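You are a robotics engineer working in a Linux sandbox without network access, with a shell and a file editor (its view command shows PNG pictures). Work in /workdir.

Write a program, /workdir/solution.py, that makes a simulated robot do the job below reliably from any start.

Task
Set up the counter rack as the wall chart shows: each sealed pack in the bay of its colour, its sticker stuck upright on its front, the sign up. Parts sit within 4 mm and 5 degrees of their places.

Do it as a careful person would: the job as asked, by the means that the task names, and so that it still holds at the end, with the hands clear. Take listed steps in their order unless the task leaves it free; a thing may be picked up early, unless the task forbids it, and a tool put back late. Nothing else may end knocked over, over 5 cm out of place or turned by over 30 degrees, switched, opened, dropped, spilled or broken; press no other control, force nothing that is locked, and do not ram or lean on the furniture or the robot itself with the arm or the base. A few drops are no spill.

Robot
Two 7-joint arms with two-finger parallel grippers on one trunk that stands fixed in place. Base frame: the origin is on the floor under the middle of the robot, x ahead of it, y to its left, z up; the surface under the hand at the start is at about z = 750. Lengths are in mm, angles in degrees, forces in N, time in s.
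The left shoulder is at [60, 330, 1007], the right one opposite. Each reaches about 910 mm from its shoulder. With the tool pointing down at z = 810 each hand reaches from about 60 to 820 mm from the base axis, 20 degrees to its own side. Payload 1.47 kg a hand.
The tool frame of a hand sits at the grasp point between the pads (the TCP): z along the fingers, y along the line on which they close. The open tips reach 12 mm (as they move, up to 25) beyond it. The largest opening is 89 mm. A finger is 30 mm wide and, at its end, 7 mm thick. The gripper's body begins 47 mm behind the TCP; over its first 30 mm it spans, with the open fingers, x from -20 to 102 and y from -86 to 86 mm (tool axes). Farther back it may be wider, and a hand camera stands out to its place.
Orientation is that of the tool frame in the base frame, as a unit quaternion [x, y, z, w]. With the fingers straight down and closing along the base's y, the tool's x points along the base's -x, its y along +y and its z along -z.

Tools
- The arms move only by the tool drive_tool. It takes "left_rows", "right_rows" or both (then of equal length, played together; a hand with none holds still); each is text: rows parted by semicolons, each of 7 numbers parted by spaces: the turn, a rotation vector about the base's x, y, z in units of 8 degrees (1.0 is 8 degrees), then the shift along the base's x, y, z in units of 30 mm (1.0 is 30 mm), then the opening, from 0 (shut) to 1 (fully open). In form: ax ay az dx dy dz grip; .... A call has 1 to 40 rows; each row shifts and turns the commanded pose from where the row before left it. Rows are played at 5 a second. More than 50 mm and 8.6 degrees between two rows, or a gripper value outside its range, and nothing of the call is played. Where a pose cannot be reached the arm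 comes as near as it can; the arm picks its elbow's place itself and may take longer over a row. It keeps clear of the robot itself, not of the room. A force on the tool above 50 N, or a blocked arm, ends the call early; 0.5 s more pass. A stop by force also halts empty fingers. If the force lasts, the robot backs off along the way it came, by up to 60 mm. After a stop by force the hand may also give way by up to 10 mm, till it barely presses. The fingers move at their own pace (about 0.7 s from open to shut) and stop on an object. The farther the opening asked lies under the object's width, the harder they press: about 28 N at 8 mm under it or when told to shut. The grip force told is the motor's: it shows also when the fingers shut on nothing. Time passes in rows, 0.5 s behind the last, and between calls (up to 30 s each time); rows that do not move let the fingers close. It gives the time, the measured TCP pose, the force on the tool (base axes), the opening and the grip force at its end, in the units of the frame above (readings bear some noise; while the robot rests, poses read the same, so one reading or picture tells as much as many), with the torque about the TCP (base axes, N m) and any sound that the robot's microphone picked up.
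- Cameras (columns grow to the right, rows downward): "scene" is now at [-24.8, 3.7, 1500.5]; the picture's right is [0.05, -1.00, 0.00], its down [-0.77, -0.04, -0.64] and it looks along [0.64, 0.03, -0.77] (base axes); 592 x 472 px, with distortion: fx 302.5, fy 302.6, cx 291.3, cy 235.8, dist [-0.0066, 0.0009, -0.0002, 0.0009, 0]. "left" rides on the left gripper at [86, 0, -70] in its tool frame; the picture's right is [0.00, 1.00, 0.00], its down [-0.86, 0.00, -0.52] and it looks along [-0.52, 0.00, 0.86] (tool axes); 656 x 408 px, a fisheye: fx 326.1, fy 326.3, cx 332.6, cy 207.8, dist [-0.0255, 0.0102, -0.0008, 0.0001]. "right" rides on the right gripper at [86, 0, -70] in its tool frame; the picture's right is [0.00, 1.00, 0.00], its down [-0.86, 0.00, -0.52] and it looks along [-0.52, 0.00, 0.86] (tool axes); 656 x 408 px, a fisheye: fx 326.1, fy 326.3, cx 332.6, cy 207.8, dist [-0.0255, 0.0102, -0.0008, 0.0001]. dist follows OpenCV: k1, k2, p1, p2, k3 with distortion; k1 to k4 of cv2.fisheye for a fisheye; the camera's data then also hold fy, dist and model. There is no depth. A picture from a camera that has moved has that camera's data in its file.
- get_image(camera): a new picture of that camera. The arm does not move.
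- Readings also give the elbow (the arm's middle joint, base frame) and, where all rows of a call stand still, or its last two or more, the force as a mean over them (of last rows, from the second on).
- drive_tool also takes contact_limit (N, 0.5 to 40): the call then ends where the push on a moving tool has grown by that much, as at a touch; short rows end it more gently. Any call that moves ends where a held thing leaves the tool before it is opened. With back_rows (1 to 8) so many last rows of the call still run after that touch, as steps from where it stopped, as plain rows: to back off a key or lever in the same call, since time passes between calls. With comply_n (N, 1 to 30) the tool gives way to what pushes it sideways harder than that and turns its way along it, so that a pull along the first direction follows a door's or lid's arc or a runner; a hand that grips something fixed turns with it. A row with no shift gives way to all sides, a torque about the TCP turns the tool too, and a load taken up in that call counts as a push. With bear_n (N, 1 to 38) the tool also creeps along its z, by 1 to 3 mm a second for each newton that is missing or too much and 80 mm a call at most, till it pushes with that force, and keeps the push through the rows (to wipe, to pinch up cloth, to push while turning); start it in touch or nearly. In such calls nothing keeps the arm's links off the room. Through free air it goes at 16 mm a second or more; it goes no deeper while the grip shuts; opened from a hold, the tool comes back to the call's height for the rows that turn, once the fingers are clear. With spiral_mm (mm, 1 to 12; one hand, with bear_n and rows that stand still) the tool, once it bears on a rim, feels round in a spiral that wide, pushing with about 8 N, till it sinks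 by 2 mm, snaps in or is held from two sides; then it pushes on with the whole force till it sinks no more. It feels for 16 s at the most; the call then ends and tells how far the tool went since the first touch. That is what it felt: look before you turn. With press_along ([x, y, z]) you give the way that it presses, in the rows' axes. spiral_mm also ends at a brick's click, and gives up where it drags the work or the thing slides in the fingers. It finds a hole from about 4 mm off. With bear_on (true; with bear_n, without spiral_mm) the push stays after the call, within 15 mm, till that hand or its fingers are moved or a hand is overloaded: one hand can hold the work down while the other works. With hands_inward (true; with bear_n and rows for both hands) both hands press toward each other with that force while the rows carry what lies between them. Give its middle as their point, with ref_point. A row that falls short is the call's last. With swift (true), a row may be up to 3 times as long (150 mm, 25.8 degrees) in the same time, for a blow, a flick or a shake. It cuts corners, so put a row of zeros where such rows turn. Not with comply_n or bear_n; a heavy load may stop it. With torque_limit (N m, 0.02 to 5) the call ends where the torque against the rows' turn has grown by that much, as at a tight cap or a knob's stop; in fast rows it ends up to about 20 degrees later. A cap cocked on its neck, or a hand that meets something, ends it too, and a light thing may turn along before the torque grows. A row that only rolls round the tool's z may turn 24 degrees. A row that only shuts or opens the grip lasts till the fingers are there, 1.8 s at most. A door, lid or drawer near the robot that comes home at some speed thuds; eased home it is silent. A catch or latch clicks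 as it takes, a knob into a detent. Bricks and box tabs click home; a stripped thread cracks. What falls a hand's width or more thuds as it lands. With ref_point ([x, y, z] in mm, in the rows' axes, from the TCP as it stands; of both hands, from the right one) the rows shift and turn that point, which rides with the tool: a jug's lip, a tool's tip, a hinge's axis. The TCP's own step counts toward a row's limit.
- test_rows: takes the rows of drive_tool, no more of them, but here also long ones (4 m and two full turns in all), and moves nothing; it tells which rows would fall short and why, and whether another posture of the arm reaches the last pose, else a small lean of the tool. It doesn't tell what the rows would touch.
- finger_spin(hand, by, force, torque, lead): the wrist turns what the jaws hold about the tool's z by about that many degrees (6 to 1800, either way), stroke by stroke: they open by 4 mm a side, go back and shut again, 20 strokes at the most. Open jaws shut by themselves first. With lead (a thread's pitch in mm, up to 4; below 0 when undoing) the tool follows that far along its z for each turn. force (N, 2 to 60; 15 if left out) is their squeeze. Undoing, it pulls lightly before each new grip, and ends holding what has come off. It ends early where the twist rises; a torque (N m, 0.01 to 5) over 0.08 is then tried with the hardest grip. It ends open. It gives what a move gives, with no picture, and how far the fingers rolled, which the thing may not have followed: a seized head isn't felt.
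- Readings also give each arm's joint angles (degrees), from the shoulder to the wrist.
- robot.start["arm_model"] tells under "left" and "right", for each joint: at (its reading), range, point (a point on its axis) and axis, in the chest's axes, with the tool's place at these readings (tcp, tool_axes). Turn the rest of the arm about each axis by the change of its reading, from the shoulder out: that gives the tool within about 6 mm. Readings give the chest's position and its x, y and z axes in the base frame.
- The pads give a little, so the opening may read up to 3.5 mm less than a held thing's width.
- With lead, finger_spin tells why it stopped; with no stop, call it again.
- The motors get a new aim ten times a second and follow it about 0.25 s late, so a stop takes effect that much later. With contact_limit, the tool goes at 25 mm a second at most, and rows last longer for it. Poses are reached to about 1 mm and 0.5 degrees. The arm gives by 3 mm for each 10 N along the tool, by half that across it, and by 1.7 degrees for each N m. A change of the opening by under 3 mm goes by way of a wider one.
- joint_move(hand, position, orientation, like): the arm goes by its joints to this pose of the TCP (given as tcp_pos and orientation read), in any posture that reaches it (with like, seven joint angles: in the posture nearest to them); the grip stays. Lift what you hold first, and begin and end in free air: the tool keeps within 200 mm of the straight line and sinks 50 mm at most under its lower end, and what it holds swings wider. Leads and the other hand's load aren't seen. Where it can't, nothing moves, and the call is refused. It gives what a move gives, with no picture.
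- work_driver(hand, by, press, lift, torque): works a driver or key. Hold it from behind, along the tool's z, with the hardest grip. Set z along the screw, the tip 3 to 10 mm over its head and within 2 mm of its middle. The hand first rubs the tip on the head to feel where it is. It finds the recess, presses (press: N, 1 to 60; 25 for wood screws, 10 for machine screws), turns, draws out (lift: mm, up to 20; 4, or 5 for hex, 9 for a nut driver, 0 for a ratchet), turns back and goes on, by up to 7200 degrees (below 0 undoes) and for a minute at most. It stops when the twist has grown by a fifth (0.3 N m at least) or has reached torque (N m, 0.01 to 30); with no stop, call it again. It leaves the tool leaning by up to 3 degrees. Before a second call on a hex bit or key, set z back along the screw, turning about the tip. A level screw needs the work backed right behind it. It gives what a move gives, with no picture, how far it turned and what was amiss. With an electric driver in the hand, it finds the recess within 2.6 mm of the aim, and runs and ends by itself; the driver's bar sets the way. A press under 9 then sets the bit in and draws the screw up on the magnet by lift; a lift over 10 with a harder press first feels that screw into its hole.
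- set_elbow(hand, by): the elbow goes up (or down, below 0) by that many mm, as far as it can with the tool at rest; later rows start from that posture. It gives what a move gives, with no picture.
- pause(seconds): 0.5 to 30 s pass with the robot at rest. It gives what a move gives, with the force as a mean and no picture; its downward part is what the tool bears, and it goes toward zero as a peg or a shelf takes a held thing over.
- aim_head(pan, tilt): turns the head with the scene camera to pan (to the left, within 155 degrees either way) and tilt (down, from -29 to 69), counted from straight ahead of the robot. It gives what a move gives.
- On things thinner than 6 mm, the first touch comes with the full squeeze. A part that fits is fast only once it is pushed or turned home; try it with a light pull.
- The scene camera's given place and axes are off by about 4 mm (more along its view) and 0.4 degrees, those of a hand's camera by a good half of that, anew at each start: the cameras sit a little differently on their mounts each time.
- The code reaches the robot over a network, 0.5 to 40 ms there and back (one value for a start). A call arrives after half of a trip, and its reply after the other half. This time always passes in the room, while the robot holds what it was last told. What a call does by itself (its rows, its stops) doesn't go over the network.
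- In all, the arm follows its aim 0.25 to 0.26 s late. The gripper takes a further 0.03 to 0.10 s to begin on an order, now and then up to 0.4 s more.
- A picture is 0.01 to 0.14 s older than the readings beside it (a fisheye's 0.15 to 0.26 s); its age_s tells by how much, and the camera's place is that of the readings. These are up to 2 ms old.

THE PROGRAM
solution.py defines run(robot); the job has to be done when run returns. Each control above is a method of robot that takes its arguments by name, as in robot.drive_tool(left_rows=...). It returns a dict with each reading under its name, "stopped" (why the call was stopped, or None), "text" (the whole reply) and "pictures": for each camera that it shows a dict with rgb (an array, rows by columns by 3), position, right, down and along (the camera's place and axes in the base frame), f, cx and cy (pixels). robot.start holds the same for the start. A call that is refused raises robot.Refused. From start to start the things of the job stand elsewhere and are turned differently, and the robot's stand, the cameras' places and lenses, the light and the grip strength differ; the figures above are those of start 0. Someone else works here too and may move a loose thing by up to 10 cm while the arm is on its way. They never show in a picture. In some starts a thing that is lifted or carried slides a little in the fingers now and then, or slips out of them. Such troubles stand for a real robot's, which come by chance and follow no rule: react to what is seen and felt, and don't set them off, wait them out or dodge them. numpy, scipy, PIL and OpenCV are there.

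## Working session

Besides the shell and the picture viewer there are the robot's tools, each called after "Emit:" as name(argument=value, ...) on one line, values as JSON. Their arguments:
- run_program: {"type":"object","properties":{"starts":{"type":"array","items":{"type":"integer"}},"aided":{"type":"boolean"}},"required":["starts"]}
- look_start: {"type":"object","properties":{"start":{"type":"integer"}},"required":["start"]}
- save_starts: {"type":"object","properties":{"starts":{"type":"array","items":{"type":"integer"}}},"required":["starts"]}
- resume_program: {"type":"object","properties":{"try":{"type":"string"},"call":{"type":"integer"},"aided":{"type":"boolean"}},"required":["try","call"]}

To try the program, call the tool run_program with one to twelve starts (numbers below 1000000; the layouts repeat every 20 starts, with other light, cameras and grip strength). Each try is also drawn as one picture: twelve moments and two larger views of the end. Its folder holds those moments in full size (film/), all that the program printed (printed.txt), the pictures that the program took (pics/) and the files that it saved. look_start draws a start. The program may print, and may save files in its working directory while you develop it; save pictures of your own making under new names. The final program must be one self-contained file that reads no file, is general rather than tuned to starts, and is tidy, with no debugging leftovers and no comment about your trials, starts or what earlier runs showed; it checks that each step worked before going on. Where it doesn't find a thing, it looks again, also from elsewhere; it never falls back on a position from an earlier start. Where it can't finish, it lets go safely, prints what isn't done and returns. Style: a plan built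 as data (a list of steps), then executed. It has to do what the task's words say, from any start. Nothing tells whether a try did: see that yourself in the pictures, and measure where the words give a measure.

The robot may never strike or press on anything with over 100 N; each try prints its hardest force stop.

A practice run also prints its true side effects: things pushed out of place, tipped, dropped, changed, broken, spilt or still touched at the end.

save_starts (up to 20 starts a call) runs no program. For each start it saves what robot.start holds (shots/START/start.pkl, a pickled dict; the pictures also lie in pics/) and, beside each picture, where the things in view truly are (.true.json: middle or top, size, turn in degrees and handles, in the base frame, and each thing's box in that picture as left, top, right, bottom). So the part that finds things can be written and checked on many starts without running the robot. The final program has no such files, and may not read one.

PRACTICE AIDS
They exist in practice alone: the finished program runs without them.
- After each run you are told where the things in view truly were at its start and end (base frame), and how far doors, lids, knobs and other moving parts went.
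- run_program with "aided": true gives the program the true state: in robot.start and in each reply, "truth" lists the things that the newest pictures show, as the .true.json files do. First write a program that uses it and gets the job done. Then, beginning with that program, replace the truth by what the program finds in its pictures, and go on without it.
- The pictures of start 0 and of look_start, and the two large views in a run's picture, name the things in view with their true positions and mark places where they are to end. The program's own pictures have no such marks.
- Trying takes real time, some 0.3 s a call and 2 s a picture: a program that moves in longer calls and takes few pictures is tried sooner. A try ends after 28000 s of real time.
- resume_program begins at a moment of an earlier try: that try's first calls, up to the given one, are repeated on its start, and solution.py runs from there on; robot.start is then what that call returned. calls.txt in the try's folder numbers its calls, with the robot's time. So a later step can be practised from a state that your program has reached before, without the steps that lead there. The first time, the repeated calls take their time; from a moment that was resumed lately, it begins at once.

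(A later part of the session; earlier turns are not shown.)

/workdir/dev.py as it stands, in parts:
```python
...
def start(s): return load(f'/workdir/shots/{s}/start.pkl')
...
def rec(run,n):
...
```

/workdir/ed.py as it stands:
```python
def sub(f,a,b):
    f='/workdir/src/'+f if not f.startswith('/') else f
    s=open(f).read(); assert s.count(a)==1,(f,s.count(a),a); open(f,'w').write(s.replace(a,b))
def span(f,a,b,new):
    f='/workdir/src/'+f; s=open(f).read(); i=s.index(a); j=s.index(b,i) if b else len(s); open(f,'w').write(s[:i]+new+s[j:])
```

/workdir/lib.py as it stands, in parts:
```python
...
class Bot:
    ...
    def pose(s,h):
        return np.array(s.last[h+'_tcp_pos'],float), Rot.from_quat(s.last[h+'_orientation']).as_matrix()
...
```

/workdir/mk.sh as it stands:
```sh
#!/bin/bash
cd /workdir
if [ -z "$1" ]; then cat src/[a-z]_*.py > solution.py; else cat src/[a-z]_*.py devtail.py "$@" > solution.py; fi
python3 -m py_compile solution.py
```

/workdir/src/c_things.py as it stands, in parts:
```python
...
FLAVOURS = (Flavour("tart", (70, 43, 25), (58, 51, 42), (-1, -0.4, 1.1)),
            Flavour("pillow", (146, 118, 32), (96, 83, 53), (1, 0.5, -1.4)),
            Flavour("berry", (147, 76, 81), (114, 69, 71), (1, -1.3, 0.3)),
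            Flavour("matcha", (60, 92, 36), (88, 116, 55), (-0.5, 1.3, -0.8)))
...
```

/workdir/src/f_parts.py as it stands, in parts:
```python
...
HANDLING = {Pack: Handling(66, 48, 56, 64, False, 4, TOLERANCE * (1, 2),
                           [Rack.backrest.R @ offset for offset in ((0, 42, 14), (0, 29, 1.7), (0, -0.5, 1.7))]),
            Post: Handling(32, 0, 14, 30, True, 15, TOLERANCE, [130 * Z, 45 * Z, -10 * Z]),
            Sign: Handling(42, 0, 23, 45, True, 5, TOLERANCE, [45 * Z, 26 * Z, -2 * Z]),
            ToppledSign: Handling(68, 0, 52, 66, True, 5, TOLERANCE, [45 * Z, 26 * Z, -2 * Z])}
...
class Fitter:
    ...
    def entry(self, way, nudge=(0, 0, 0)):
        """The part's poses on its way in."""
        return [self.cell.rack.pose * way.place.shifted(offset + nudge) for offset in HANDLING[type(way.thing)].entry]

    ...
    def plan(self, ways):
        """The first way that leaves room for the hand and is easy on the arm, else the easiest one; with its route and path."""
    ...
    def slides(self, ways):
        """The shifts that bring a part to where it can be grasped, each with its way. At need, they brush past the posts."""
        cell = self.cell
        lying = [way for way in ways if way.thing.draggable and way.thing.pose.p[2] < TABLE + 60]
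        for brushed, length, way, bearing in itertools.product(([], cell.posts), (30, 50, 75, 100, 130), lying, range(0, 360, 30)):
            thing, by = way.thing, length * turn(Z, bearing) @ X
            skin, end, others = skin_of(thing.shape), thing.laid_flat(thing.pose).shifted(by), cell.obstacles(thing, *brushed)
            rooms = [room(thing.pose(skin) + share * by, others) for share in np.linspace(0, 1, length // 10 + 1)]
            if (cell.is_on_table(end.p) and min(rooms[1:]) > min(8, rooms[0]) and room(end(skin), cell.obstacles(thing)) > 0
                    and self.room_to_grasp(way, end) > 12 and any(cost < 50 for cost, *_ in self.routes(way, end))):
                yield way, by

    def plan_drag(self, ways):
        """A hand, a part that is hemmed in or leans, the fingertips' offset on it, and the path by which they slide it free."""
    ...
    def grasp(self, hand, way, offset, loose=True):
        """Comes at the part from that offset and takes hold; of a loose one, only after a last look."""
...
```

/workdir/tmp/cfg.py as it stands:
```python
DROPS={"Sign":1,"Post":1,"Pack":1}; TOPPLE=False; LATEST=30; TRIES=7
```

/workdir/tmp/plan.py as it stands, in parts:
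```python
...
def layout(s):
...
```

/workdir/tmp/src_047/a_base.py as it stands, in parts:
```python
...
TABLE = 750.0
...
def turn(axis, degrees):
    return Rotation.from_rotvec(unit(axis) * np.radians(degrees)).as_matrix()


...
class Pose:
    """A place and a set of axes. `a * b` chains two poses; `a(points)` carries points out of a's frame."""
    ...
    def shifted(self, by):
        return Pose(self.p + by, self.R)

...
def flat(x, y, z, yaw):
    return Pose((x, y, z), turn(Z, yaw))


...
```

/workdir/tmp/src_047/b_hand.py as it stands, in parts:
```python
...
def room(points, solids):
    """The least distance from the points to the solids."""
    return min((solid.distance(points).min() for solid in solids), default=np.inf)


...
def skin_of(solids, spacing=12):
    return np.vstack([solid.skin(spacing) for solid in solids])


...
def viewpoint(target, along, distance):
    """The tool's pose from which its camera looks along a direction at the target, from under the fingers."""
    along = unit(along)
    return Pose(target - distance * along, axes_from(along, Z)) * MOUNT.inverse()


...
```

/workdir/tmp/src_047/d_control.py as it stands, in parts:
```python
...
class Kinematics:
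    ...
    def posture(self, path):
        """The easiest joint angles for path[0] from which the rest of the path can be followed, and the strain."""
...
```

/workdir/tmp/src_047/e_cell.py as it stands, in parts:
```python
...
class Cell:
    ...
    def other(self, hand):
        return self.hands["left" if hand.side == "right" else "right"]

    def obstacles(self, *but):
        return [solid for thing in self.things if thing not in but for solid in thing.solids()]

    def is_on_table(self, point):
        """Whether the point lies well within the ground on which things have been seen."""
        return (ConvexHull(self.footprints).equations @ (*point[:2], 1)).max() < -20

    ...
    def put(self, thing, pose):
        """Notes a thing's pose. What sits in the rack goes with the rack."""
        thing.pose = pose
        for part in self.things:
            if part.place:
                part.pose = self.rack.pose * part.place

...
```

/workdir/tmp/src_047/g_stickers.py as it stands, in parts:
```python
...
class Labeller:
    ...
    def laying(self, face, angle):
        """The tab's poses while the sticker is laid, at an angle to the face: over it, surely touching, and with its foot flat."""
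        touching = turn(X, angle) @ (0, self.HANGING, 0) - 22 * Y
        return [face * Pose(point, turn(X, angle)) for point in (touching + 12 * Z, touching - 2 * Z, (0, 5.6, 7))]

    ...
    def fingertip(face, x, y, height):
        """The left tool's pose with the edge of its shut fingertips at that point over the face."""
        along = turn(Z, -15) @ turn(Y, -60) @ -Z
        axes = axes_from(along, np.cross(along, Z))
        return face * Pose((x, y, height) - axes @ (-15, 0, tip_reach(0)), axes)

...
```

```bash
cd /workdir && for d in runs/0[2-4]*_start*; do if [ -f $d/log.txt ]; then l=$(grep "recog .* False\|E recog .* moved \[ *[1-9][0-9]\." $d/log.txt | grep "err \[ *-\?[1-9][0-9]\.\|err \[[ -.0-9]* -\?[1-9][0-9]\.\|moved \[ *[1-9][0-9]\." | head -1 | cut -c1-110); grep -q "E DROP" $d/log.txt && l="$l (drop)"; else l=$(grep -i "isn't where" $d/printed.txt 2>/dev/null| head -1| cut -c1-150); fi; [ -n "$l" ] && [ "$l" != " (drop)" ] && echo "$d $l"; done; ls tmp/*.py | tr '\n' ' '
```

```text
runs/027_start52 E recog berry pack True fit 0.46 like 0.50 moved [13.1  1.2] err [-24.9   0.3   0. ] y-0.1 t0/0
runs/028_start42 E recog tart pack False fit 0.00 like 0.21 moved [0. 0.] err [-90.6  14.1   0. ] y1.1 t0/0
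runs/028_start44 E recog matcha pack False fit 0.03 like 0.14 moved [0. 0.] err [-24.5  71.9   0. ] y-0.0 t0/0
runs/030_start60 E recog pillow pack False fit 0.23 like 0.35 moved [0. 0.] err [-0.2 66.7  0. ] y-0.2 t0/0
runs/030_start61 E recog sign True fit 0.64 like 0.77 moved [14.4  0.8] err [10.8  0.2  0. ] y-0.4 t0/0
runs/031_start84 E recog sticker stand False fit 0.45 like 0.62 moved [0. 0.] err [ 1.5 13.1  0. ] y-3.0 t0/0
runs/032_start84 E recog sticker stand True fit 0.98 like 0.75 moved [10.3  3.5] err ? (drop)
runs/032_start90 E recog tart pack False fit 0.37 like 0.49 moved [0. 0.] err [-135.8  416.4  -15. ] y-23.0 t0/90 (drop)
runs/032_start91 E recog sign True fit 0.74 like 0.71 moved [14.4  1. ] err [11.2 -6.8  0. ] y-0.8 t0/0 (drop)
runs/032_start93 E recog tart pack True fit 0.81 like 0.88 moved [10.3  4.7] err [2.3 1.6 0. ] y-0.4 t0/0 (drop)
runs/032_start95 E recog pillow pack False fit 0.44 like 0.40 moved [0. 0.] err [18.7 -0.7  0. ] y12.5 t0/0 (drop)
runs/032_start99 E recog berry pack False fit 0.15 like 0.33 moved [0. 0.] err [-23.4 -43.1   0. ] y-0.2 t0/0 (drop)
runs/037_start113 E recog pillow pack False fit 0.14 like 0.32 moved [0. 0.] err [17. 63.  0.] y-2.1 t0/0
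runs/039_start121 E recog matcha pack False fit 0.00 like 0.15 moved [0. 0.] err [ 1.2 70.3  0. ] y0.2 t0/0
runs/039_start123 E recog post False fit 0.19 like 0.33 moved [0. 0.] err [  0.5 -26.1   0. ] y-67.9 t0/90
runs/039_start125 E recog berry pack False fit 0.32 like 0.39 moved [0. 0.] err [-23.5 -17.8   0. ] y1.2 t0/0
runs/039_start137 E recog matcha pack False fit 0.00 like 0.16 moved [0. 0.] err [-14.6  92.7   0. ] y2.1 t0/0
runs/040_start130 E recog post False fit 0.41 like 0.54 moved [0. 0.] err [-33.4 -58.5   0. ] y65.6 t0/90
runs/040_start139 E recog post True fit 0.56 like 0.58 moved [14.5  0.1] err [-56.4  -0.6   0. ] y83.6 t0/90
runs/041_start1 E recog sign True fit 0.59 like 0.64 moved [23.4  0.5] err [21.2 -6.4  0. ] y-0.8 t0/0 (drop)
runs/041_start10 E recog berry pack False fit 0.00 like 0.12 moved [0. 0.] err [-51.1 -36.8   0. ] y-1.3 t0/0 (drop)
runs/041_start14 E recog post True fit 0.60 like 0.64 moved [10.4  2.9] err [ 9.7 -1.8  0. ] y-73.6 t0/90 (drop)
runs/041_start16 E recog tart pack True fit 0.46 like 0.62 moved [ 35.9 177.8] err [-12.6  28.7   0. ] y-20.6 t0/0 (drop)
runs/041_start18 E recog tart pack True fit 0.94 like 0.75 moved [13.1  0.2] err [-0.6 -2.2  0. ] y-0.6 t0/0 (drop)
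runs/041_start4 E recog sticker stand True fit 0.79 like 0.69 moved [13.6  1.1] err ? (drop)
runs/041_start7 E recog tart pack True fit 0.80 like 0.86 moved [10.5  3.6] err [-0.3  0.8  0. ] y-0.6 t0/0 (drop)
runs/046_start3 E recog sign True fit 0.85 like 0.59 moved [10.   0.3] err [10.4  0.2 -0.5] y-0.7 t0/90 (drop)
runs/046_start9 E recog pillow pack False fit 0.00 like 0.19 moved [0. 0.] err [-31.6  81.3   0. ] y-2.1 t0/0 (drop)
runs/047_start0 E recog berry pack False fit 0.33 like 0.39 moved [0. 0.] err [ 35.2 -31.4   0. ] y0.9 t0/0 (drop)
runs/047_start12 E recog berry pack False fit 0.34 like 0.40 moved [0. 0.] err [ -2.5 -50.5   0. ] y-0.0 t0/0 (drop)
runs/047_start15 E recog berry pack False fit 0.32 like 0.43 moved [0. 0.] err [ -2.  -49.5   0. ] y0.5 t0/0 (drop)
runs/047_start3 E recog pillow pack False fit 0.20 like 0.46 moved [0. 0.] err [-4.5 26.2 -7. ] y-2.0 t0/18 (drop)
runs/047_start6 E recog rack False fit 0.18 like 0.43 moved [0. 0.] err [-56.4 -19.1   0. ] y-3.1 t0/0 (drop)
tmp/b1.py tmp/b2.py tmp/b3.py tmp/c1.py tmp/c2.py tmp/c3.py tmp/cellof.py tmp/cfg.py tmp/chain.py tmp/chk.py tmp/clean.py tmp/d1.py tmp/d2.py tmp/d3.py tmp/drop.py tmp/drop2.py tmp/e.py tmp/ev.py tmp/ev2.py tmp/exp1.py tmp/f.py tmp/f2.py tmp/fa.py tmp/fb.py tmp/final_v1.py tmp/g1.py tmp/g2.py tmp/g3.py tmp/g4.py tmp/g5.py tmp/j1.py tmp/k0.py tmp/k1.py tmp/k2.py tmp/k3.py tmp/k4.py tmp/k5.py tmp/k6.py tmp/k7.py tmp/lay.py tmp/m.py tmp/m1.py tmp/mv.py tmp/odd.py tmp/of.py tmp/p1.py tmp/p154.py tmp/p154b.py tmp/p2.py tmp/p3.py tmp/pics.py tmp/plan.py tmp/ps.py tmp/q1.py tmp/q2.py tmp/q3.py tmp/r.py tmp/r1.py tmp/r2.py tmp/reach.py tmp/rk.py tmp/rk_s.py tmp/s1.py tmp/s10.py tmp/s11.py tmp/s2.py tmp/s3.py tmp/s4.py tmp/s5.py tmp/s6.py tmp/s7.py tmp/s7b.py tmp/s8.py tmp/s9.py tmp/solution_042.py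 tmp/solution_043.py tmp/sp.py tmp/st.py tmp/st2.py tmp/sum.py tmp/t.py tmp/t1.py tmp/t2.py tmp/t3.py tmp/unused.py tmp/v1.py tmp/v2.py tmp/v3.py 
```

```bash
cd /workdir && cat > tmp/g6.py <<'E'
exec(open('tmp/cellof.py').read())
for n in (4,11,14,20,25,34,38):
    v=rec('047_start6',n); print(n,v.side,[(t['centre'],t['yaw']) for t in v.T.get('counter rack',[])])
E
./py tmp/g6.py; sed -n 18,47p runs/047_start6/log.txt | cut -c1-170; cat tmp/mv.py
```

```text
4 right [([671.0, -26.0, 796.0], -93.0)]
11 left [([671.0, -26.0, 796.0], -93.0)]
14 left [([671.0, -26.0, 796.0], -93.0)]
20 left [([671.0, -26.0, 796.0], -93.0)]
25 left [([671.0, -26.0, 796.0], -93.0)]
34 right [([687.0, -84.0, 796.0], -90.0)]
38 left [([687.0, -84.0, 796.0], -90.0)]
E find berry pack True [517. 297.] err [0.2 0.4 0. ] y-0.5 t0/0
E find matcha pack True [690. 295.] err [0.6 0.9 0. ] y-0.4 t0/0
E find post True [564. -42.] err [-0.4 -0.2  0. ] y38.3 t0/90
E find post True [493. -83.] err [ 0.3 -0.7  0. ] y35.0 t0/90
E >> seat the first pack
E plan ('berry pack', 'left', 'lean 30', 41)
  #16 set_e r approach/hover/park/raise_elbow [ 330 -559 1080] F [0.3, -0.3, 0.2] w 89.1  
  #18 drive l go [518 293 850] F [0.0, -0.1, 0.0] w 66.0  
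  #20 pic l approach/hover/look
E recog berry pack True fit 0.99 like 0.72 moved [0.5 0.1] err [ 0.2 -0.1  0. ] y-0.3 t0/0
  #22 drive l grasp [518 294 840] F [0.2, 0.3, -0.9] w 66.0  
  #23 drive l install/grasp/feel [516 294 779] F [-0.1, 0.2, 0.1] w 66.0  
  #25 pic l lies_between_fingers/look
E between berry pack True fit 0.97 [0.3 0.1] err [ 0.2 -0.1  0. ] y-0.3 t0/0
  #26 drive l install/grasp/grip [517 294 779] F [0.2, 1.1, -0.3] w 56.0  
  #27 drive l carry_out/install [611  60 894] F [0.5, -0.3, -0.5] w 69.8  
E DROP berry pack 30 [608.  68. 881.]
E TROUBLE dropped
E >> seat the first pack: dropped
  #28 set_e r carry_out/clear_hands/park/raise_elbow [ 330 -560 1080] F [-0.8, 0.2, 0.4] w 89.1  
  #30 drive l go [ 330  560 1078] F [0.7, 0.0, 0.6] w 69.8  
  #31 set_e l carry_out/clear_hands/park/raise_elbow [ 330  559 1078] F [-1.3, 0.4, -0.2] w 69.8  
  #32 joint r carry_out/survey/go/swing [ 510 -230 1050] F [1.4, 0.1, -0.8] w 89.1  [  68   -6  -53  107   -5   77 -164]
  #34 pic r carry_out/survey/look
  #35 joint r survey/park/go/swing [ 330 -560 1080] F [-0.4, 0.0, -0.4] w 89.1  [-54 -25  11 122   4  82 135]
  #36 joint l carry_out/survey/go/swing [ 510  100 1050] F [-0.1, 0.1, -0.3] w 69.8  [  27    5    0   97    0   78 -153]
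  #38 pic l carry_out/survey/look
  #39 joint l carry_out/survey/go/swing [ 510  390 1051] F [0.4, 1.0, 0.7] w 69.8  [-70 -10  58 109   9  77 165]
  #41 pic l carry_out/survey/look
  #43 drive l go [ 330  559 1080] F [-0.7, -0.4, 0.2] w 88.6  
exec(open('dev.py').read())
for d in sorted(sum([glob.glob('runs/'+a+'_start*') for a in sys.argv[1:]],[])):
    s=int(d.split('start')[1]); last={}
    try: seq=[(0,'start',[t for ts in truth(s).values() for t in ts])]
    except Exception: seq=[]
    for n,c,who,step in pics(d[5:]): seq.append((n,step,load(d+'/%03d.pkl'%n)[1] or []))
    for n,step,T in seq:
        for t in T:
            if not any(w in t['name'] for w in ('pack','sticker','sign','rack','bowl')): continue
            k=t['name']; c=np.array(t['centre'])
            if k=='sign post':
                L=last.setdefault(k,[])
                if c[2]<760 and not any(np.linalg.norm(c-x)<4 for x in L):
                    L.append(c)
                    if len(L)>2: print(d[5:],n,step,k,L)
                continue
            if k in last and np.linalg.norm(c-last[k][0])>4 and abs(c[2]-last[k][0][2])<3 and c[2]<815: print(d[5:],n,step,'|',k,c-last[k][0],t.get('yaw',0)-last[k][1])
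            last[k]=c,t.get('yaw',0)
```

```bash
cd /workdir && cat tmp/lay.py tmp/odd.py | head -90; grep -n "range" -m3 shots/0/*.json 2>/dev/null | head -3; ./py -c "
exec(open('dev.py').read()); print(start(0)['arm_model']['left']['range'])"
```

```text
import sys; A=sys.argv[1:]; __name__='x'; exec(open('tmp/plan.py').read())
def draw(cell,label):
    k=0.6; im=np.full((int(560*k),int(900*k),3),230,np.uint8)
    px=lambda p:np.round(np.stack([(560-p[...,1])*k,(880-p[...,0])*k],-1)).astype(np.int32)
    for t in cell.things:
        if not t.pose: continue
        col=t.flavour.ink if isinstance(t,Pack) else (90,90,90)
        for s in t.solids(): cv2.polylines(im,[cv2.convexHull(px(s.skin(15)))],True,tuple(int(c*1.5) for c in col),2 if isinstance(t,Pack) else 1)
    cv2.polylines(im,[cv2.convexHull(px(cell.footprints))],True,(0,0,255),1)
    cv2.putText(im,label,(5,15),0,0.5,(0,0,0),1); return im
ims=[]
for s in map(int,A):
    job=layout(s); cell=job.cell; ims.append(draw(cell,str(s))); F=job.fitter
    p=cell.packs[FLAVOURS[3]]
    for o in cell.packs.values():
        if o is not p: o.place=cell.rack.seat(o.flavour)
    cell.put(cell.rack,cell.rack.pose)
    print(s,p.pose.p,'seal dir',np.degrees(np.arctan2(p.pose.y[1],p.pose.y[0])).round(),'rack',cell.rack.pose.p,np.degrees(np.arctan2(cell.rack.pose.y[1],cell.rack.pose.y[0])).round())
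    for w in pack_ways(cell):
        if w.thing is p:
            h=cell.hands[w.side]; pick=p.pose*w.grasp; en=[e*w.grasp for e in F.entry(w)]
            skin=np.vstack([skin_of(hand_solids(56),25),w.grasp.inverse()(skin_of(p.shape))])
            cs=[]
            for wi in (0,-np.sign(rotvec(en[0].R@pick.R.T)[2])):
                r=cell.route(skin,pick,en[0],wi,p); cs.append(h.arm.posture([pick.shifted(HOVER),pick,*thinned(r,2+len(r)//4),*en])[1])
            print('  ',w.side,'lean %.0f'%angle_between(pick.z,-Z),'free %.0f'%F.room_to_grasp(w,p.pose),'pick %.0f'%h.arm.posture([pick.shifted(HOVER),pick])[1],'entry %.0f'%h.arm.posture(en)[1],np.round(cs))
save('tmp/o.png',tile(ims,2))
__name__='x'; exec(open('tmp/v1.py').read())
ODD=[('041_start1','berry',(107,111,114)),('041_start1','tart',(181,185,188)),('041_start10','berry',(79,83,86)),('041_start14','pillow',(193,197,200)),
('041_start18','berry',(31,35,38)),('041_start18','tart',(132,136,139)),('041_start3','berry',(55,60,64)),('041_start3','pillow',(105,110,114)),('041_start4','tart',(114,118,121)),
('041_start7','berry',(56,61,65)),('041_start7','tart',(182,186,189)),('039_start123','berry',(46,50,53))]
FL={f.name:f for f in FLAVOURS}
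def get(run,name,ns):
    V=[rec(run,n) for n in ns]; t=[v.T['sealed %s pack'%NAMES[name]][0] for v in V if 'sealed %s pack'%NAMES[name] in v.T][-1]
    return V,t
if len(sys.argv)>1:
    ims=[]
    for run,name,ns in ODD:
        V,t=get(run,name,ns); v=min(V,key=lambda v:np.linalg.norm((v.pose.p-t['centre'])[:2]))
        ims.append(gridview(v,flat(*t['centre'][:2],775,-90),-100,100,-100,100,res=0.65,step=500,gain=1.4,label='%s %s t%d'%(run[9:],name,t['tilt'])))
    save('tmp/o.png',tile(ims,4))
[[-175.0, 175.0], [-116.0, 118.0], [-175.0, 175.0], [-3.0, 181.0], [-175.0, 175.0], [-95.0, 178.0], [-175.0, 175.0]]
```

```bash
cd /workdir && cat tmp/plan.py
```

```text
exec(open('dev.py').read()); exec(open('src/z_run.py').read())
import time
class Fake:
    Refused=KeyError
    def __init__(s,st): s.start=st
def layout(s):
    T=truth(s)
    if s<10: T.update(survey(20+s)[1])
    job=Job(Fake(start(s))); cell=job.cell
    cell.rack.pose=tpose(T['counter rack'][0]).shifted(-46*Z); cell.rack.bays=dict(zip(FLAVOURS,Rack.bay_middles))
    for f,p in cell.packs.items(): p.pose=tpose(T['sealed %s pack'%NAMES[f.name]][0])
    cell.sign.pose=tpose(T['shop sign'][0])
    if 'weighing bowl' in T: cell.bowl.pose=tpose(T['weighing bowl'][0]); cell.bowl.pose.p[2]=TABLE
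    if 'sticker stand' in T: cell.stand.pose=tpose(T['sticker stand'][0]); cell.stand.pose.p[2]=TABLE
    for p,t in zip(cell.posts,T['sign post']): p.pose=flat(*t['centre'],t['yaw']+45)
    cell.footprints=skin_of(cell.obstacles(cell.bowl),100)[:,:2]
    return job
if __name__=='__main__':
  for s in map(int,sys.argv[1:]):
    job=layout(s); cell=job.cell; F=job.fitter; out=[]; t0=time.time()
    for step in job.plan():
        if step.action==F.install:
            ways=[w for w in step.arguments[0](cell,*step.arguments[1:]) if w.thing.pose and not w.thing.place]
            pl=F.plan(ways)
            if not pl:
                try:
                    h,th,path=F.plan_drag(ways); by=path[2].p-path[1].p; th.pose=th.pose.shifted(by); out.append('DRAG %s %s'%(th.name[:3],by[:2].round())); pl=F.plan(ways)
                except Trouble as e: pass
            if pl:
                w,route,path=pl; h=cell.hands[w.side]
                out.append('%s:%s n%d c%.0f f%.0f'%(w.thing.name[:3],w.side[0],len(route),h.arm.posture(path)[1],min(99,F.room_to_grasp(w,w.thing.pose))))
            else: w=ways[0]; out.append(w.thing.name+':NONE')
            w.thing.place=w.place; cell.put(cell.rack,cell.rack.pose)
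    print(s,' | '.join(out),'%.0fs'%(time.time()-t0),'' if cell.bowl.pose else 'nobowl',flush=True)
```

```bash
cd /workdir && cat > tmp/mc.py <<'E'
import sys; A=sys.argv[1:]; __name__='x'; exec(open('tmp/plan.py').read())
def whole(job):
    cell=job.cell; F=job.fitter; L=job.labeller; out=[]; ok=True
    for step in job.plan():
        if step.action==F.install:
            ways=step.arguments[0](cell,*step.arguments[1:]); pl=F.plan(ways)
            for _ in range(2):
              if not pl:
                try:
                    h,th,off,path=F.plan_drag(ways); by=path[2].p-path[1].p; th.pose=th.pose.shifted(by); out.append('DRAG %s'%th.name[:3]); pl=F.plan(ways)
                except Trouble as e: break
            if pl:
                w,route,path=pl; c=cell.hands[w.side].arm.posture(path)[1]
                if c>20 or w.grasp.x[2]<-0.01 and isinstance(w.thing,Pack): out.append('%s:%s c%.0f%s'%(w.thing.name[:3],w.side[0],c,'U'*int(w.grasp.x[2]<0)))
                if HANDLING[type(w.thing)].watched:
                    hand=cell.other(cell.hands[w.side]); target=F.entry(w)[1].p-35*Z
                    if not any(hand.arm.posture([viewpoint(target, cell.rack.pose.R @ (a * hand.outward[1], 1, -0.45 * np.hypot(a, 1)), d)])[1]<80 for a,d in ((0.3, 300), (0.7, 320), (0.1, 350), (1.2, 370))): out.append('WATCH:NONE'); ok=False
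            else: w=ways[0]; out.append(w.thing.name+':NONE'); ok=False
            w.thing.place=w.place; cell.put(cell.rack,cell.rack.pose)
        elif step.action==L.stick and step.arguments[0].flavour in (FLAVOURS[0],FLAVOURS[3]):
            face=L.face(step.arguments[0]); waiting=L.fingertip(face,*L.FOOT,12)*Pose(-110*Z)
            r=min(L.right.arm.posture([t*L.pinch for t in L.laying(face,a)])[1] for a in (40,50,60)); l=L.left.arm.posture([waiting,waiting*Pose(120*Z)])[1]
            if max(r,l)>40: out.append('%s r%.0f l%.0f'%(step.title[13:17],r,l)); ok&=bool(np.isfinite(r+l))
    return ok,out
kind=A[0]
for seed in range(int(A[1]),int(A[2])):
    rng=np.random.default_rng(seed); s=seed%20; job=layout(s); cell=job.cell; t0=time.time()
    th=cell.rack if kind=='rack' else rng.choice([*cell.packs.values(),*cell.posts,cell.sign]); p0=th.pose
    for _ in range(200):
        by=rng.uniform(40,100)*turn(Z,rng.uniform(0,360))@X; p=p0.shifted(by)*flat(0,0,0,rng.uniform(-5,5))
        if room(p(skin_of(th.shape)),cell.obstacles(th))>3 and (kind=='rack' or cell.is_on_table(p.p+30*X)): th.pose=p; break
    else: continue
    ok,out=whole(job); print(seed,th.name,by[:2].round(),th.pose.p[:2].round(),'OK' if ok else 'FAIL',' | '.join(out),'%.0fs'%(time.time()-t0),flush=True)
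E
export OMP_NUM_THREADS=1; (timeout 560 ./py tmp/mc.py rack 0 60 > tmp/mc_r.txt 2>&1 &) ; timeout 560 ./py tmp/mc.py part 0 80 > tmp/mc_p.txt 2>&1; cat tmp/mc_r.txt; grep -c OK tmp/mc_p.txt; grep FAIL tmp/mc_p.txt
```

```text
0 rack [ 16. -38.] [617.  45.] OK DRAG mat | DRAG pos 5s
1 rack [ 67. -22.] [582.  29.] OK  5s
2 rack [48. 17.] [624. 142.] OK DRAG mat 4s
3 rack [-36.  30.] [498.  68.] OK DRAG mat | DRAG pos 5s
4 rack [ 61. -12.] [737.   6.] FAIL DRAG ber | post:NONE | sign:NONE 232s
5 rack [54. 19.] [628. -23.] OK DRAG mat 3s
76
33 sign [52. 17.] [616.  -5.] FAIL DRAG mat | sign:NONE 4s
```

```bash
cd /workdir && pkill -f tmp/mc.py; cat > tmp/e.py <<'E'
from ed import *
sub('f_parts.py','''        lying = [way for way in ways if way.thing.draggable and way.thing.pose.p[2] < TABLE + 60]
''','''        lying = [way for way in ways if way.thing.draggable and way.thing.pose.p[2] < TABLE + 60
                 and cell.hands[way.side].arm.posture([part * way.grasp for part in self.entry(way)])[1] < 50]
''')
E
PYTHONPATH=. python3 tmp/e.py; export OMP_NUM_THREADS=1; (timeout 500 ./py tmp/mc.py rack 4 30 > tmp/mc_r.txt 2>&1 &) ; timeout 500 ./py tmp/mc.py rack 30 60 > tmp/mc_r2.txt 2>&1; cat tmp/mc_r.txt tmp/mc_r2.txt
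```

```text
4 rack [ 61. -12.] [737.   6.] FAIL DRAG ber | post:NONE | sign:NONE 15s
5 rack [54. 19.] [628. -23.] OK DRAG mat 3s
6 rack [62. -5.] [733. -31.] FAIL DRAG mat | post:NONE | post:NONE | sign:NONE 67s
7 rack [ 62. -47.] [ 690. -113.] OK mat:r c40 | pos:r c27 11s
8 rack [59. -5.] [672. -64.] FAIL mat:r c39 | post:NONE 9s
9 rack [ 80. -45.] [645. -46.] OK DRAG tar | DRAG mat 5s
10 rack [ 44. -68.] [676.   2.] OK DRAG tar | DRAG mat 4s
11 rack [25. 33.] [535. 107.] OK DRAG tar | DRAG mat 5s
12 rack [ 52. -18.] [740. -44.] FAIL matcha pack:NONE | post:NONE | post:NONE | sign:NONE 129s
13 rack [77.  1.] [648.  -7.] OK DRAG mat 5s
14 rack [ 9. 70.] [536.  32.] OK DRAG mat 3s
15 rack [ 33. -75.] [ 701. -108.] FAIL matcha pack:NONE | post:NONE 149s
16 rack [ 56. -73.] [657. -90.] OK DRAG mat 7s
17 rack [-1. 41.] [521.  39.] OK DRAG mat 5s
18 rack [44. -8.] [721.  61.] FAIL post:NONE | post:NONE | sig:l c40 15s
19 rack [ 58. -29.] [636. -32.] OK  3s
20 rack [46. -4.] [647.  79.] OK DRAG mat | DRAG pos 7s
21 rack [50. 42.] [565.  93.] OK DRAG mat 5s
22 rack [ 53. -32.] [629.  93.] OK DRAG mat 5s
23 rack [-27. -38.] [507.  -0.] OK DRAG mat | DRAG pos 4s
24 rack [79. 48.] [755.  66.] FAIL DRAG ber | post:NONE | post:NONE | sign:NONE 20s
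25 rack [50.  0.] [624. -42.] OK DRAG mat 3s
26 rack [ 7. 69.] [678.  43.] OK pos:r c73 9s
27 rack [ 54. -25.] [682. -91.] OK mat:r c40 7s
30 rack [ 15. -74.] [647.  -4.] OK DRAG tar | DRAG mat 4s
31 rack [86. 39.] [596. 113.] OK DRAG tar | DRAG mat 5s
32 rack [ 65. -40.] [753. -66.] FAIL matcha pack:NONE | matc r0 l46 | post:NONE | post:NONE | sign:NONE 72s
33 rack [ 41. -16.] [612. -24.] OK DRAG mat 4s
34 rack [ 56. -29.] [583. -67.] OK  2s
35 rack [ 56. -37.] [724. -70.] FAIL matcha pack:NONE | post:NONE | sign:NONE 62s
36 rack [ 51. -51.] [652. -68.] OK DRAG mat 5s
37 rack [91. 39.] [613.  37.] OK  4s
38 rack [46. 52.] [723. 121.] FAIL post:NONE | DRAG pos | sign:NONE 20s
39 rack [87. 16.] [665.  13.] OK  3s
40 rack [75. 21.] [676. 104.] FAIL DRAG mat | post:NONE | DRAG pos 14s
41 rack [ 52. -73.] [567. -22.] OK  2s
42 rack [68. 46.] [644. 171.] OK DRAG mat 10s
43 rack [76. 21.] [610.  59.] OK DRAG mat 3s
44 rack [-2. 47.] [674.  65.] OK DRAG ber 4s
45 rack [74. 23.] [648. -19.] OK DRAG mat 4s
46 rack [83. 44.] [754.  18.] FAIL mat:l c37 | post:NONE | post:NONE | sign:NONE 22s
47 rack [ 45. -10.] [673. -76.] OK mat:r c40 9s
48 rack [42. 32.] [655. -27.] OK DRAG mat 7s
49 rack [87. -2.] [652.  -3.] OK DRAG tar | DRAG mat 6s
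50 rack [ 44. -75.] [676.  -5.] OK DRAG tar | DRAG mat 4s
51 rack [ 12. -52.] [522.  22.] OK DRAG tar | DRAG mat 4s
52 rack [64.  6.] [752. -20.] FAIL matcha pack:NONE | post:NONE | post:NONE | sign:NONE 110s
53 rack [ -8. -40.] [563. -48.] OK DRAG mat 5s
54 rack [64. 38.] [591.   0.] OK  2s
55 rack [ 62. -65.] [730. -98.] FAIL matcha pack:NONE | matc r0 l45 | post:NONE | post:NONE | sign:NONE 86s
56 rack [83.  9.] [684.  -8.] OK DRAG mat 6s
57 rack [ 94. -23.] [616. -25.] OK  4s
58 rack [38. 45.] [715. 114.] FAIL post:NONE | post:NONE 14s
```

```bash
cd /workdir && echo 'DROPS={"Sign":0,"Post":1,"Pack":1}; TOPPLE=False; LATEST=30; TRIES=7' > tmp/cfg.py && ./mk.sh tmp/drop2.py tmp/cfg.py
```

```text
(no output)
```

Emit:
run_program(starts=[9,12,3,7,18,1], aided=true)

```text
start 9: the program ran to its end; ended at 1023 s after 400 calls; force stops 0; side effects: none; picture: runs/048_start9/film.png
truly, at the start (base frame, mm): counter rack middle [565.0, -1.0, 796.0], turned -82.0 degrees; sealed tart pack middle [516.0, 318.0, 763.0], turned 178.0 degrees; tart sticker middle [532.0, -318.0, 805.0], turned -67.0 degrees; sealed pillow biscuit pack middle [436.0, 141.0, 763.0], turned -175.0 degrees; pillow biscuit sticker middle [571.0, -410.0, 805.0], turned -67.0 degrees; sealed berry biscuit pack middle [425.0, 274.0, 763.0], turned -177.0 degrees; berry biscuit sticker middle [513.0, -272.0, 805.0], turned -67.0 degrees; sealed matcha biscuit pack middle [592.0, 279.0, 763.0], turned -179.0 degrees; matcha biscuit sticker middle [552.0, -364.0, 805.0], turned -67.0 degrees; sign post middle [386.0, -19.0, 757.0], turned -139.0 degrees; sign post middle [430.0, -40.0, 757.0], turned -113.0 degrees; shop sign middle [439.0, -293.0, 776.0], turned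 -90.0 degrees; sticker stand middle [542.0, -341.0, 780.0], turned -67.0 degrees; mix label middle [685.0, -280.0, 750.0], turned -78.0 degrees; tart label middle [735.0, -265.0, 750.0], turned -98.0 degrees; tongs middle [700.0, -75.0, 765.0], turned -84.0 degrees
truly, at the end (base frame, mm): counter rack middle [565.0, -1.0, 796.0], turned -82.0 degrees; sealed tart pack middle [492.0, 231.0, 763.0], turned -177.0 degrees; tart sticker middle [532.0, -318.0, 805.0], turned -67.0 degrees; sealed pillow biscuit pack middle [555.0, 38.0, 824.0], turned 98.0 degrees; pillow biscuit sticker middle [571.0, -410.0, 805.0], turned -67.0 degrees; sealed berry biscuit pack middle [566.0, -40.0, 824.0], turned -82.0 degrees; berry biscuit sticker middle [513.0, -272.0, 805.0], turned -67.0 degrees; sealed matcha biscuit pack middle [577.0, -121.0, 824.0], turned 98.0 degrees; matcha biscuit sticker middle [552.0, -364.0, 805.0], turned -67.0 degrees; sign post middle [386.0, -19.0, 757.0], turned -139.0 degrees; sign post middle [430.0, -40.0, 757.0], turned -113.0 degrees; shop sign middle [439.0, -293.0, 776.0], turned -90.0 degrees; sticker stand middle [542.0, -341.0, 780.0], turned -67.0 degrees

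start 12: the program ran to its end; ended at 765 s after 379 calls; force stops 0; side effects: none; picture: runs/048_start12/film.png
truly, at the start (base frame, mm): counter rack middle [688.0, -26.0, 796.0], turned -90.0 degrees; sealed tart pack middle [596.0, 268.0, 763.0], turned -179.0 degrees; tart sticker middle [695.0, -314.0, 805.0], turned -83.0 degrees; sealed pillow biscuit pack middle [543.0, 131.0, 763.0], turned 112.0 degrees; pillow biscuit sticker middle [707.0, -413.0, 805.0], turned -83.0 degrees; sealed berry biscuit pack middle [516.0, 297.0, 763.0], turned 175.0 degrees; berry biscuit sticker middle [690.0, -264.0, 805.0], turned -83.0 degrees; sealed matcha biscuit pack middle [692.0, 232.0, 763.0], turned -176.0 degrees; matcha biscuit sticker middle [701.0, -364.0, 805.0], turned -83.0 degrees; sign post middle [520.0, -40.0, 757.0], turned -135.0 degrees; sign post middle [580.0, -44.0, 757.0], turned -121.0 degrees; shop sign middle [535.0, -274.0, 776.0], turned -109.0 degrees
truly, at the end (base frame, mm): counter rack middle [688.0, -26.0, 796.0], turned -90.0 degrees; sealed tart pack middle [684.0, 94.0, 824.0], turned -90.0 degrees; tart sticker middle [695.0, -314.0, 805.0], turned -83.0 degrees; sealed pillow biscuit pack middle [684.0, 15.0, 824.0], turned -90.0 degrees; pillow biscuit sticker middle [707.0, -413.0, 805.0], turned -83.0 degrees; sealed berry biscuit pack middle [684.0, -65.0, 824.0], turned -90.0 degrees; berry biscuit sticker middle [690.0, -264.0, 805.0], turned -83.0 degrees; sealed matcha biscuit pack middle [684.0, -146.0, 824.0], turned -90.0 degrees; matcha biscuit sticker middle [701.0, -364.0, 805.0], turned -83.0 degrees; sign post middle [733.0, 94.0, 847.0], turned 90.0 degrees; sign post middle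 [732.0, -146.0, 847.0], turned 90.0 degrees; shop sign middle [733.0, -25.0, 940.0], turned -90.0 degrees

start 3: the program ran to its end; ended at 713 s after 368 calls; force stops 0; side effects: none; picture: runs/048_start3/film.png
truly, at the start (base frame, mm): counter rack middle [534.0, 38.0, 796.0], turned -89.0 degrees; sealed tart pack middle [469.0, 369.0, 763.0], turned -176.0 degrees; tart sticker middle [500.0, -260.0, 805.0], turned -108.0 degrees; sealed pillow biscuit pack middle [371.0, 193.0, 763.0], turned 60.0 degrees; pillow biscuit sticker middle [469.0, -355.0, 805.0], turned -108.0 degrees; sealed berry biscuit pack middle [355.0, 370.0, 763.0], turned 12.0 degrees; berry biscuit sticker middle [515.0, -213.0, 805.0], turned -108.0 degrees; sealed matcha biscuit pack middle [548.0, 303.0, 763.0], turned 178.0 degrees; matcha biscuit sticker middle [484.0, -308.0, 805.0], turned -108.0 degrees; sign post middle [344.0, -41.0, 757.0], turned -116.0 degrees; sign post middle [414.0, -13.0, 757.0], turned -122.0 degrees; shop sign middle [389.0, -290.0, 776.0], turned -97.0 degrees; sticker stand middle [492.0, -284.0, 780.0], turned -108.0 degrees; weighing bowl middle [670.0, 320.0, 784.0], turned -90.0 degrees; tongs middle [650.0, -25.0, 765.0], turned -84.0 degrees; mix label middle [635.0, -230.0, 750.0], turned -78.0 degrees
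truly, at the end (base frame, mm): counter rack middle [534.0, 38.0, 796.0], turned -89.0 degrees; sealed tart pack middle [529.0, 157.0, 824.0], turned -89.0 degrees; tart sticker middle [500.0, -260.0, 805.0], turned -108.0 degrees; sealed pillow biscuit pack middle [530.0, 77.0, 824.0], turned -89.0 degrees; pillow biscuit sticker middle [469.0, -355.0, 805.0], turned -108.0 degrees; sealed berry biscuit pack middle [531.0, -2.0, 824.0], turned -89.0 degrees; berry biscuit sticker middle [515.0, -213.0, 805.0], turned -108.0 degrees; sealed matcha biscuit pack middle [532.0, -82.0, 824.0], turned -89.0 degrees; matcha biscuit sticker middle [484.0, -308.0, 805.0], turned -108.0 degrees; sign post middle [577.0, 159.0, 847.0], turned 1.0 degrees; sign post middle [581.0, -81.0, 847.0], turned -179.0 degrees; shop sign middle [579.0, 38.0, 940.0], turned -89.0 degrees; blue marker pen middle [647.0, -738.0, 822.0], turned -57.0 degrees; sticker stand middle [492.0, -284.0, 780.0], turned -108.0 degrees

start 7: the program ran to its end; ended at 619 s after 285 calls; force stops 0; side effects: none; picture: runs/048_start7/film.png
truly, at the start (base frame, mm): counter rack middle [628.0, -66.0, 796.0], turned -92.0 degrees; sealed tart pack middle [539.0, 254.0, 763.0], turned 174.0 degrees; tart sticker middle [668.0, -371.0, 805.0], turned -90.0 degrees; sealed pillow biscuit pack middle [482.0, 109.0, 763.0], turned 125.0 degrees; pillow biscuit sticker middle [668.0, -471.0, 805.0], turned -90.0 degrees; sealed berry biscuit pack middle [451.0, 254.0, 763.0], turned -178.0 degrees; berry biscuit sticker middle [669.0, -321.0, 805.0], turned -90.0 degrees; sealed matcha biscuit pack middle [647.0, 232.0, 763.0], turned 180.0 degrees; matcha biscuit sticker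 middle [668.0, -421.0, 805.0], turned -90.0 degrees; sign post middle [458.0, -147.0, 757.0], turned -132.0 degrees; sign post middle [517.0, -62.0, 757.0], turned -123.0 degrees; shop sign middle [539.0, -393.0, 776.0], turned -84.0 degrees; sticker stand middle [668.0, -396.0, 780.0], turned -90.0 degrees; mix label middle [735.0, -330.0, 750.0], turned -78.0 degrees
truly, at the end (base frame, mm): counter rack middle [628.0, -66.0, 796.0], turned -92.0 degrees; sealed tart pack middle [525.0, 222.0, 778.0], turned -48.0 degrees; tart sticker middle [668.0, -371.0, 805.0], turned -90.0 degrees; sealed pillow biscuit pack middle [626.0, -25.0, 824.0], turned -92.0 degrees; pillow biscuit sticker middle [668.0, -471.0, 805.0], turned -90.0 degrees; sealed berry biscuit pack middle [623.0, -105.0, 824.0], turned -92.0 degrees; berry biscuit sticker middle [669.0, -321.0, 805.0], turned -90.0 degrees; sealed matcha biscuit pack middle [600.0, 234.0, 763.0], turned -177.0 degrees; matcha biscuit sticker middle [668.0, -421.0, 805.0], turned -90.0 degrees; sign post middle [458.0, -147.0, 757.0], turned -132.0 degrees; sign post middle [516.0, -64.0, 757.0], turned 2.0 degrees; shop sign middle [539.0, -393.0, 776.0], turned -84.0 degrees

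start 18: the program ran to its end; ended at 669 s after 279 calls; force stops 0; side effects: none; picture: runs/048_start18/film.png
truly, at the start (base frame, mm): counter rack middle [677.0, 69.0, 796.0], turned -90.0 degrees; sealed tart pack middle [609.0, 400.0, 763.0], turned -12.0 degrees; tart sticker middle [697.0, -196.0, 805.0], turned -97.0 degrees; sealed pillow biscuit pack middle [518.0, 258.0, 763.0], turned 173.0 degrees; pillow biscuit sticker middle [685.0, -296.0, 805.0], turned -97.0 degrees; sealed berry biscuit pack middle [505.0, 399.0, 763.0], turned 170.0 degrees; berry biscuit sticker middle [704.0, -147.0, 805.0], turned -97.0 degrees; sealed matcha biscuit pack middle [698.0, 353.0, 763.0], turned 178.0 degrees; matcha biscuit sticker middle [691.0, -246.0, 805.0], turned -97.0 degrees; sign post middle [496.0, 72.0, 757.0], turned -116.0 degrees; sign post middle [547.0, 60.0, 757.0], turned -125.0 degrees; shop sign middle [543.0, -177.0, 776.0], turned -73.0 degrees; sticker stand middle [694.0, -221.0, 780.0], turned -97.0 degrees
truly, at the end (base frame, mm): counter rack middle [677.0, 69.0, 796.0], turned -90.0 degrees; sealed tart pack middle [659.0, 262.0, 778.0], turned 37.0 degrees; tart sticker middle [697.0, -196.0, 805.0], turned -97.0 degrees; sealed pillow biscuit pack middle [673.0, 110.0, 824.0], turned -90.0 degrees; pillow biscuit sticker middle [685.0, -296.0, 805.0], turned -97.0 degrees; sealed berry biscuit pack middle [674.0, 30.0, 824.0], turned -90.0 degrees; berry biscuit sticker middle [704.0, -147.0, 805.0], turned -97.0 degrees; sealed matcha biscuit pack middle [674.0, -50.0, 824.0], turned -90.0 degrees; matcha biscuit sticker middle [691.0, -246.0, 805.0], turned -97.0 degrees; sign post middle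 [486.0, 63.0, 757.0], turned 20.0 degrees; sign post middle [548.0, 56.0, 757.0], turned -179.0 degrees; shop sign middle [543.0, -177.0, 776.0], turned -73.0 degrees; batch card middle [270.0, 878.0, 871.0], turned -4.0 degrees

start 1: the program ran to its end; ended at 815 s after 349 calls; force stops 0; side effects: none; picture: runs/048_start1/film.png
truly, at the start (base frame, mm): counter rack middle [515.0, 51.0, 796.0], turned -87.0 degrees; sealed tart pack middle [461.0, 412.0, 763.0], turned -175.0 degrees; tart sticker middle [477.0, -229.0, 805.0], turned -82.0 degrees; sealed pillow biscuit pack middle [357.0, 243.0, 763.0], turned -175.0 degrees; pillow biscuit sticker middle [491.0, -328.0, 805.0], turned -82.0 degrees; sealed berry biscuit pack middle [364.0, 408.0, 763.0], turned 20.0 degrees; berry biscuit sticker middle [470.0, -179.0, 805.0], turned -82.0 degrees; sealed matcha biscuit pack middle [548.0, 329.0, 763.0], turned 177.0 degrees; matcha biscuit sticker middle [484.0, -278.0, 805.0], turned -82.0 degrees; sign post middle [369.0, 18.0, 757.0], turned -132.0 degrees; sign post middle [409.0, 81.0, 757.0], turned -135.0 degrees; shop sign middle [374.0, -226.0, 776.0], turned -85.0 degrees; sticker stand middle [481.0, -253.0, 780.0], turned -82.0 degrees; mix label middle [635.0, -180.0, 750.0], turned -78.0 degrees; backing paper middle [635.0, -180.0, 750.0], turned -78.0 degrees; tart label middle [685.0, -165.0, 750.0], turned -98.0 degrees
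truly, at the end (base frame, mm): counter rack middle [515.0, 51.0, 796.0], turned -87.0 degrees; sealed tart pack middle [505.0, 171.0, 824.0], turned -87.0 degrees; tart sticker middle [477.0, -229.0, 805.0], turned -82.0 degrees; sealed pillow biscuit pack middle [509.0, 91.0, 824.0], turned -87.0 degrees; pillow biscuit sticker middle [491.0, -328.0, 805.0], turned -82.0 degrees; sealed berry biscuit pack middle [382.0, 238.0, 778.0], turned 178.0 degrees; berry biscuit sticker middle [470.0, -179.0, 805.0], turned -82.0 degrees; sealed matcha biscuit pack middle [558.0, 335.0, 763.0], turned -167.0 degrees; matcha biscuit sticker middle [484.0, -278.0, 805.0], turned -82.0 degrees; sign post middle [369.0, 18.0, 757.0], turned -125.0 degrees; sign post middle [408.0, 73.0, 757.0], turned 7.0 degrees; shop sign middle [374.0, -226.0, 776.0], turned -85.0 degrees; blue marker pen middle [647.0, -688.0, 822.0], turned -57.0 degrees; mesh pen holder middle [620.0, -716.0, 796.0], turned -86.0 degrees
truly, parts that move: kitchen scale tare button slides from 0 (shut) to 2 (open) mm: -0 at the start, -0 to -0 on the way, -0 at the end
```

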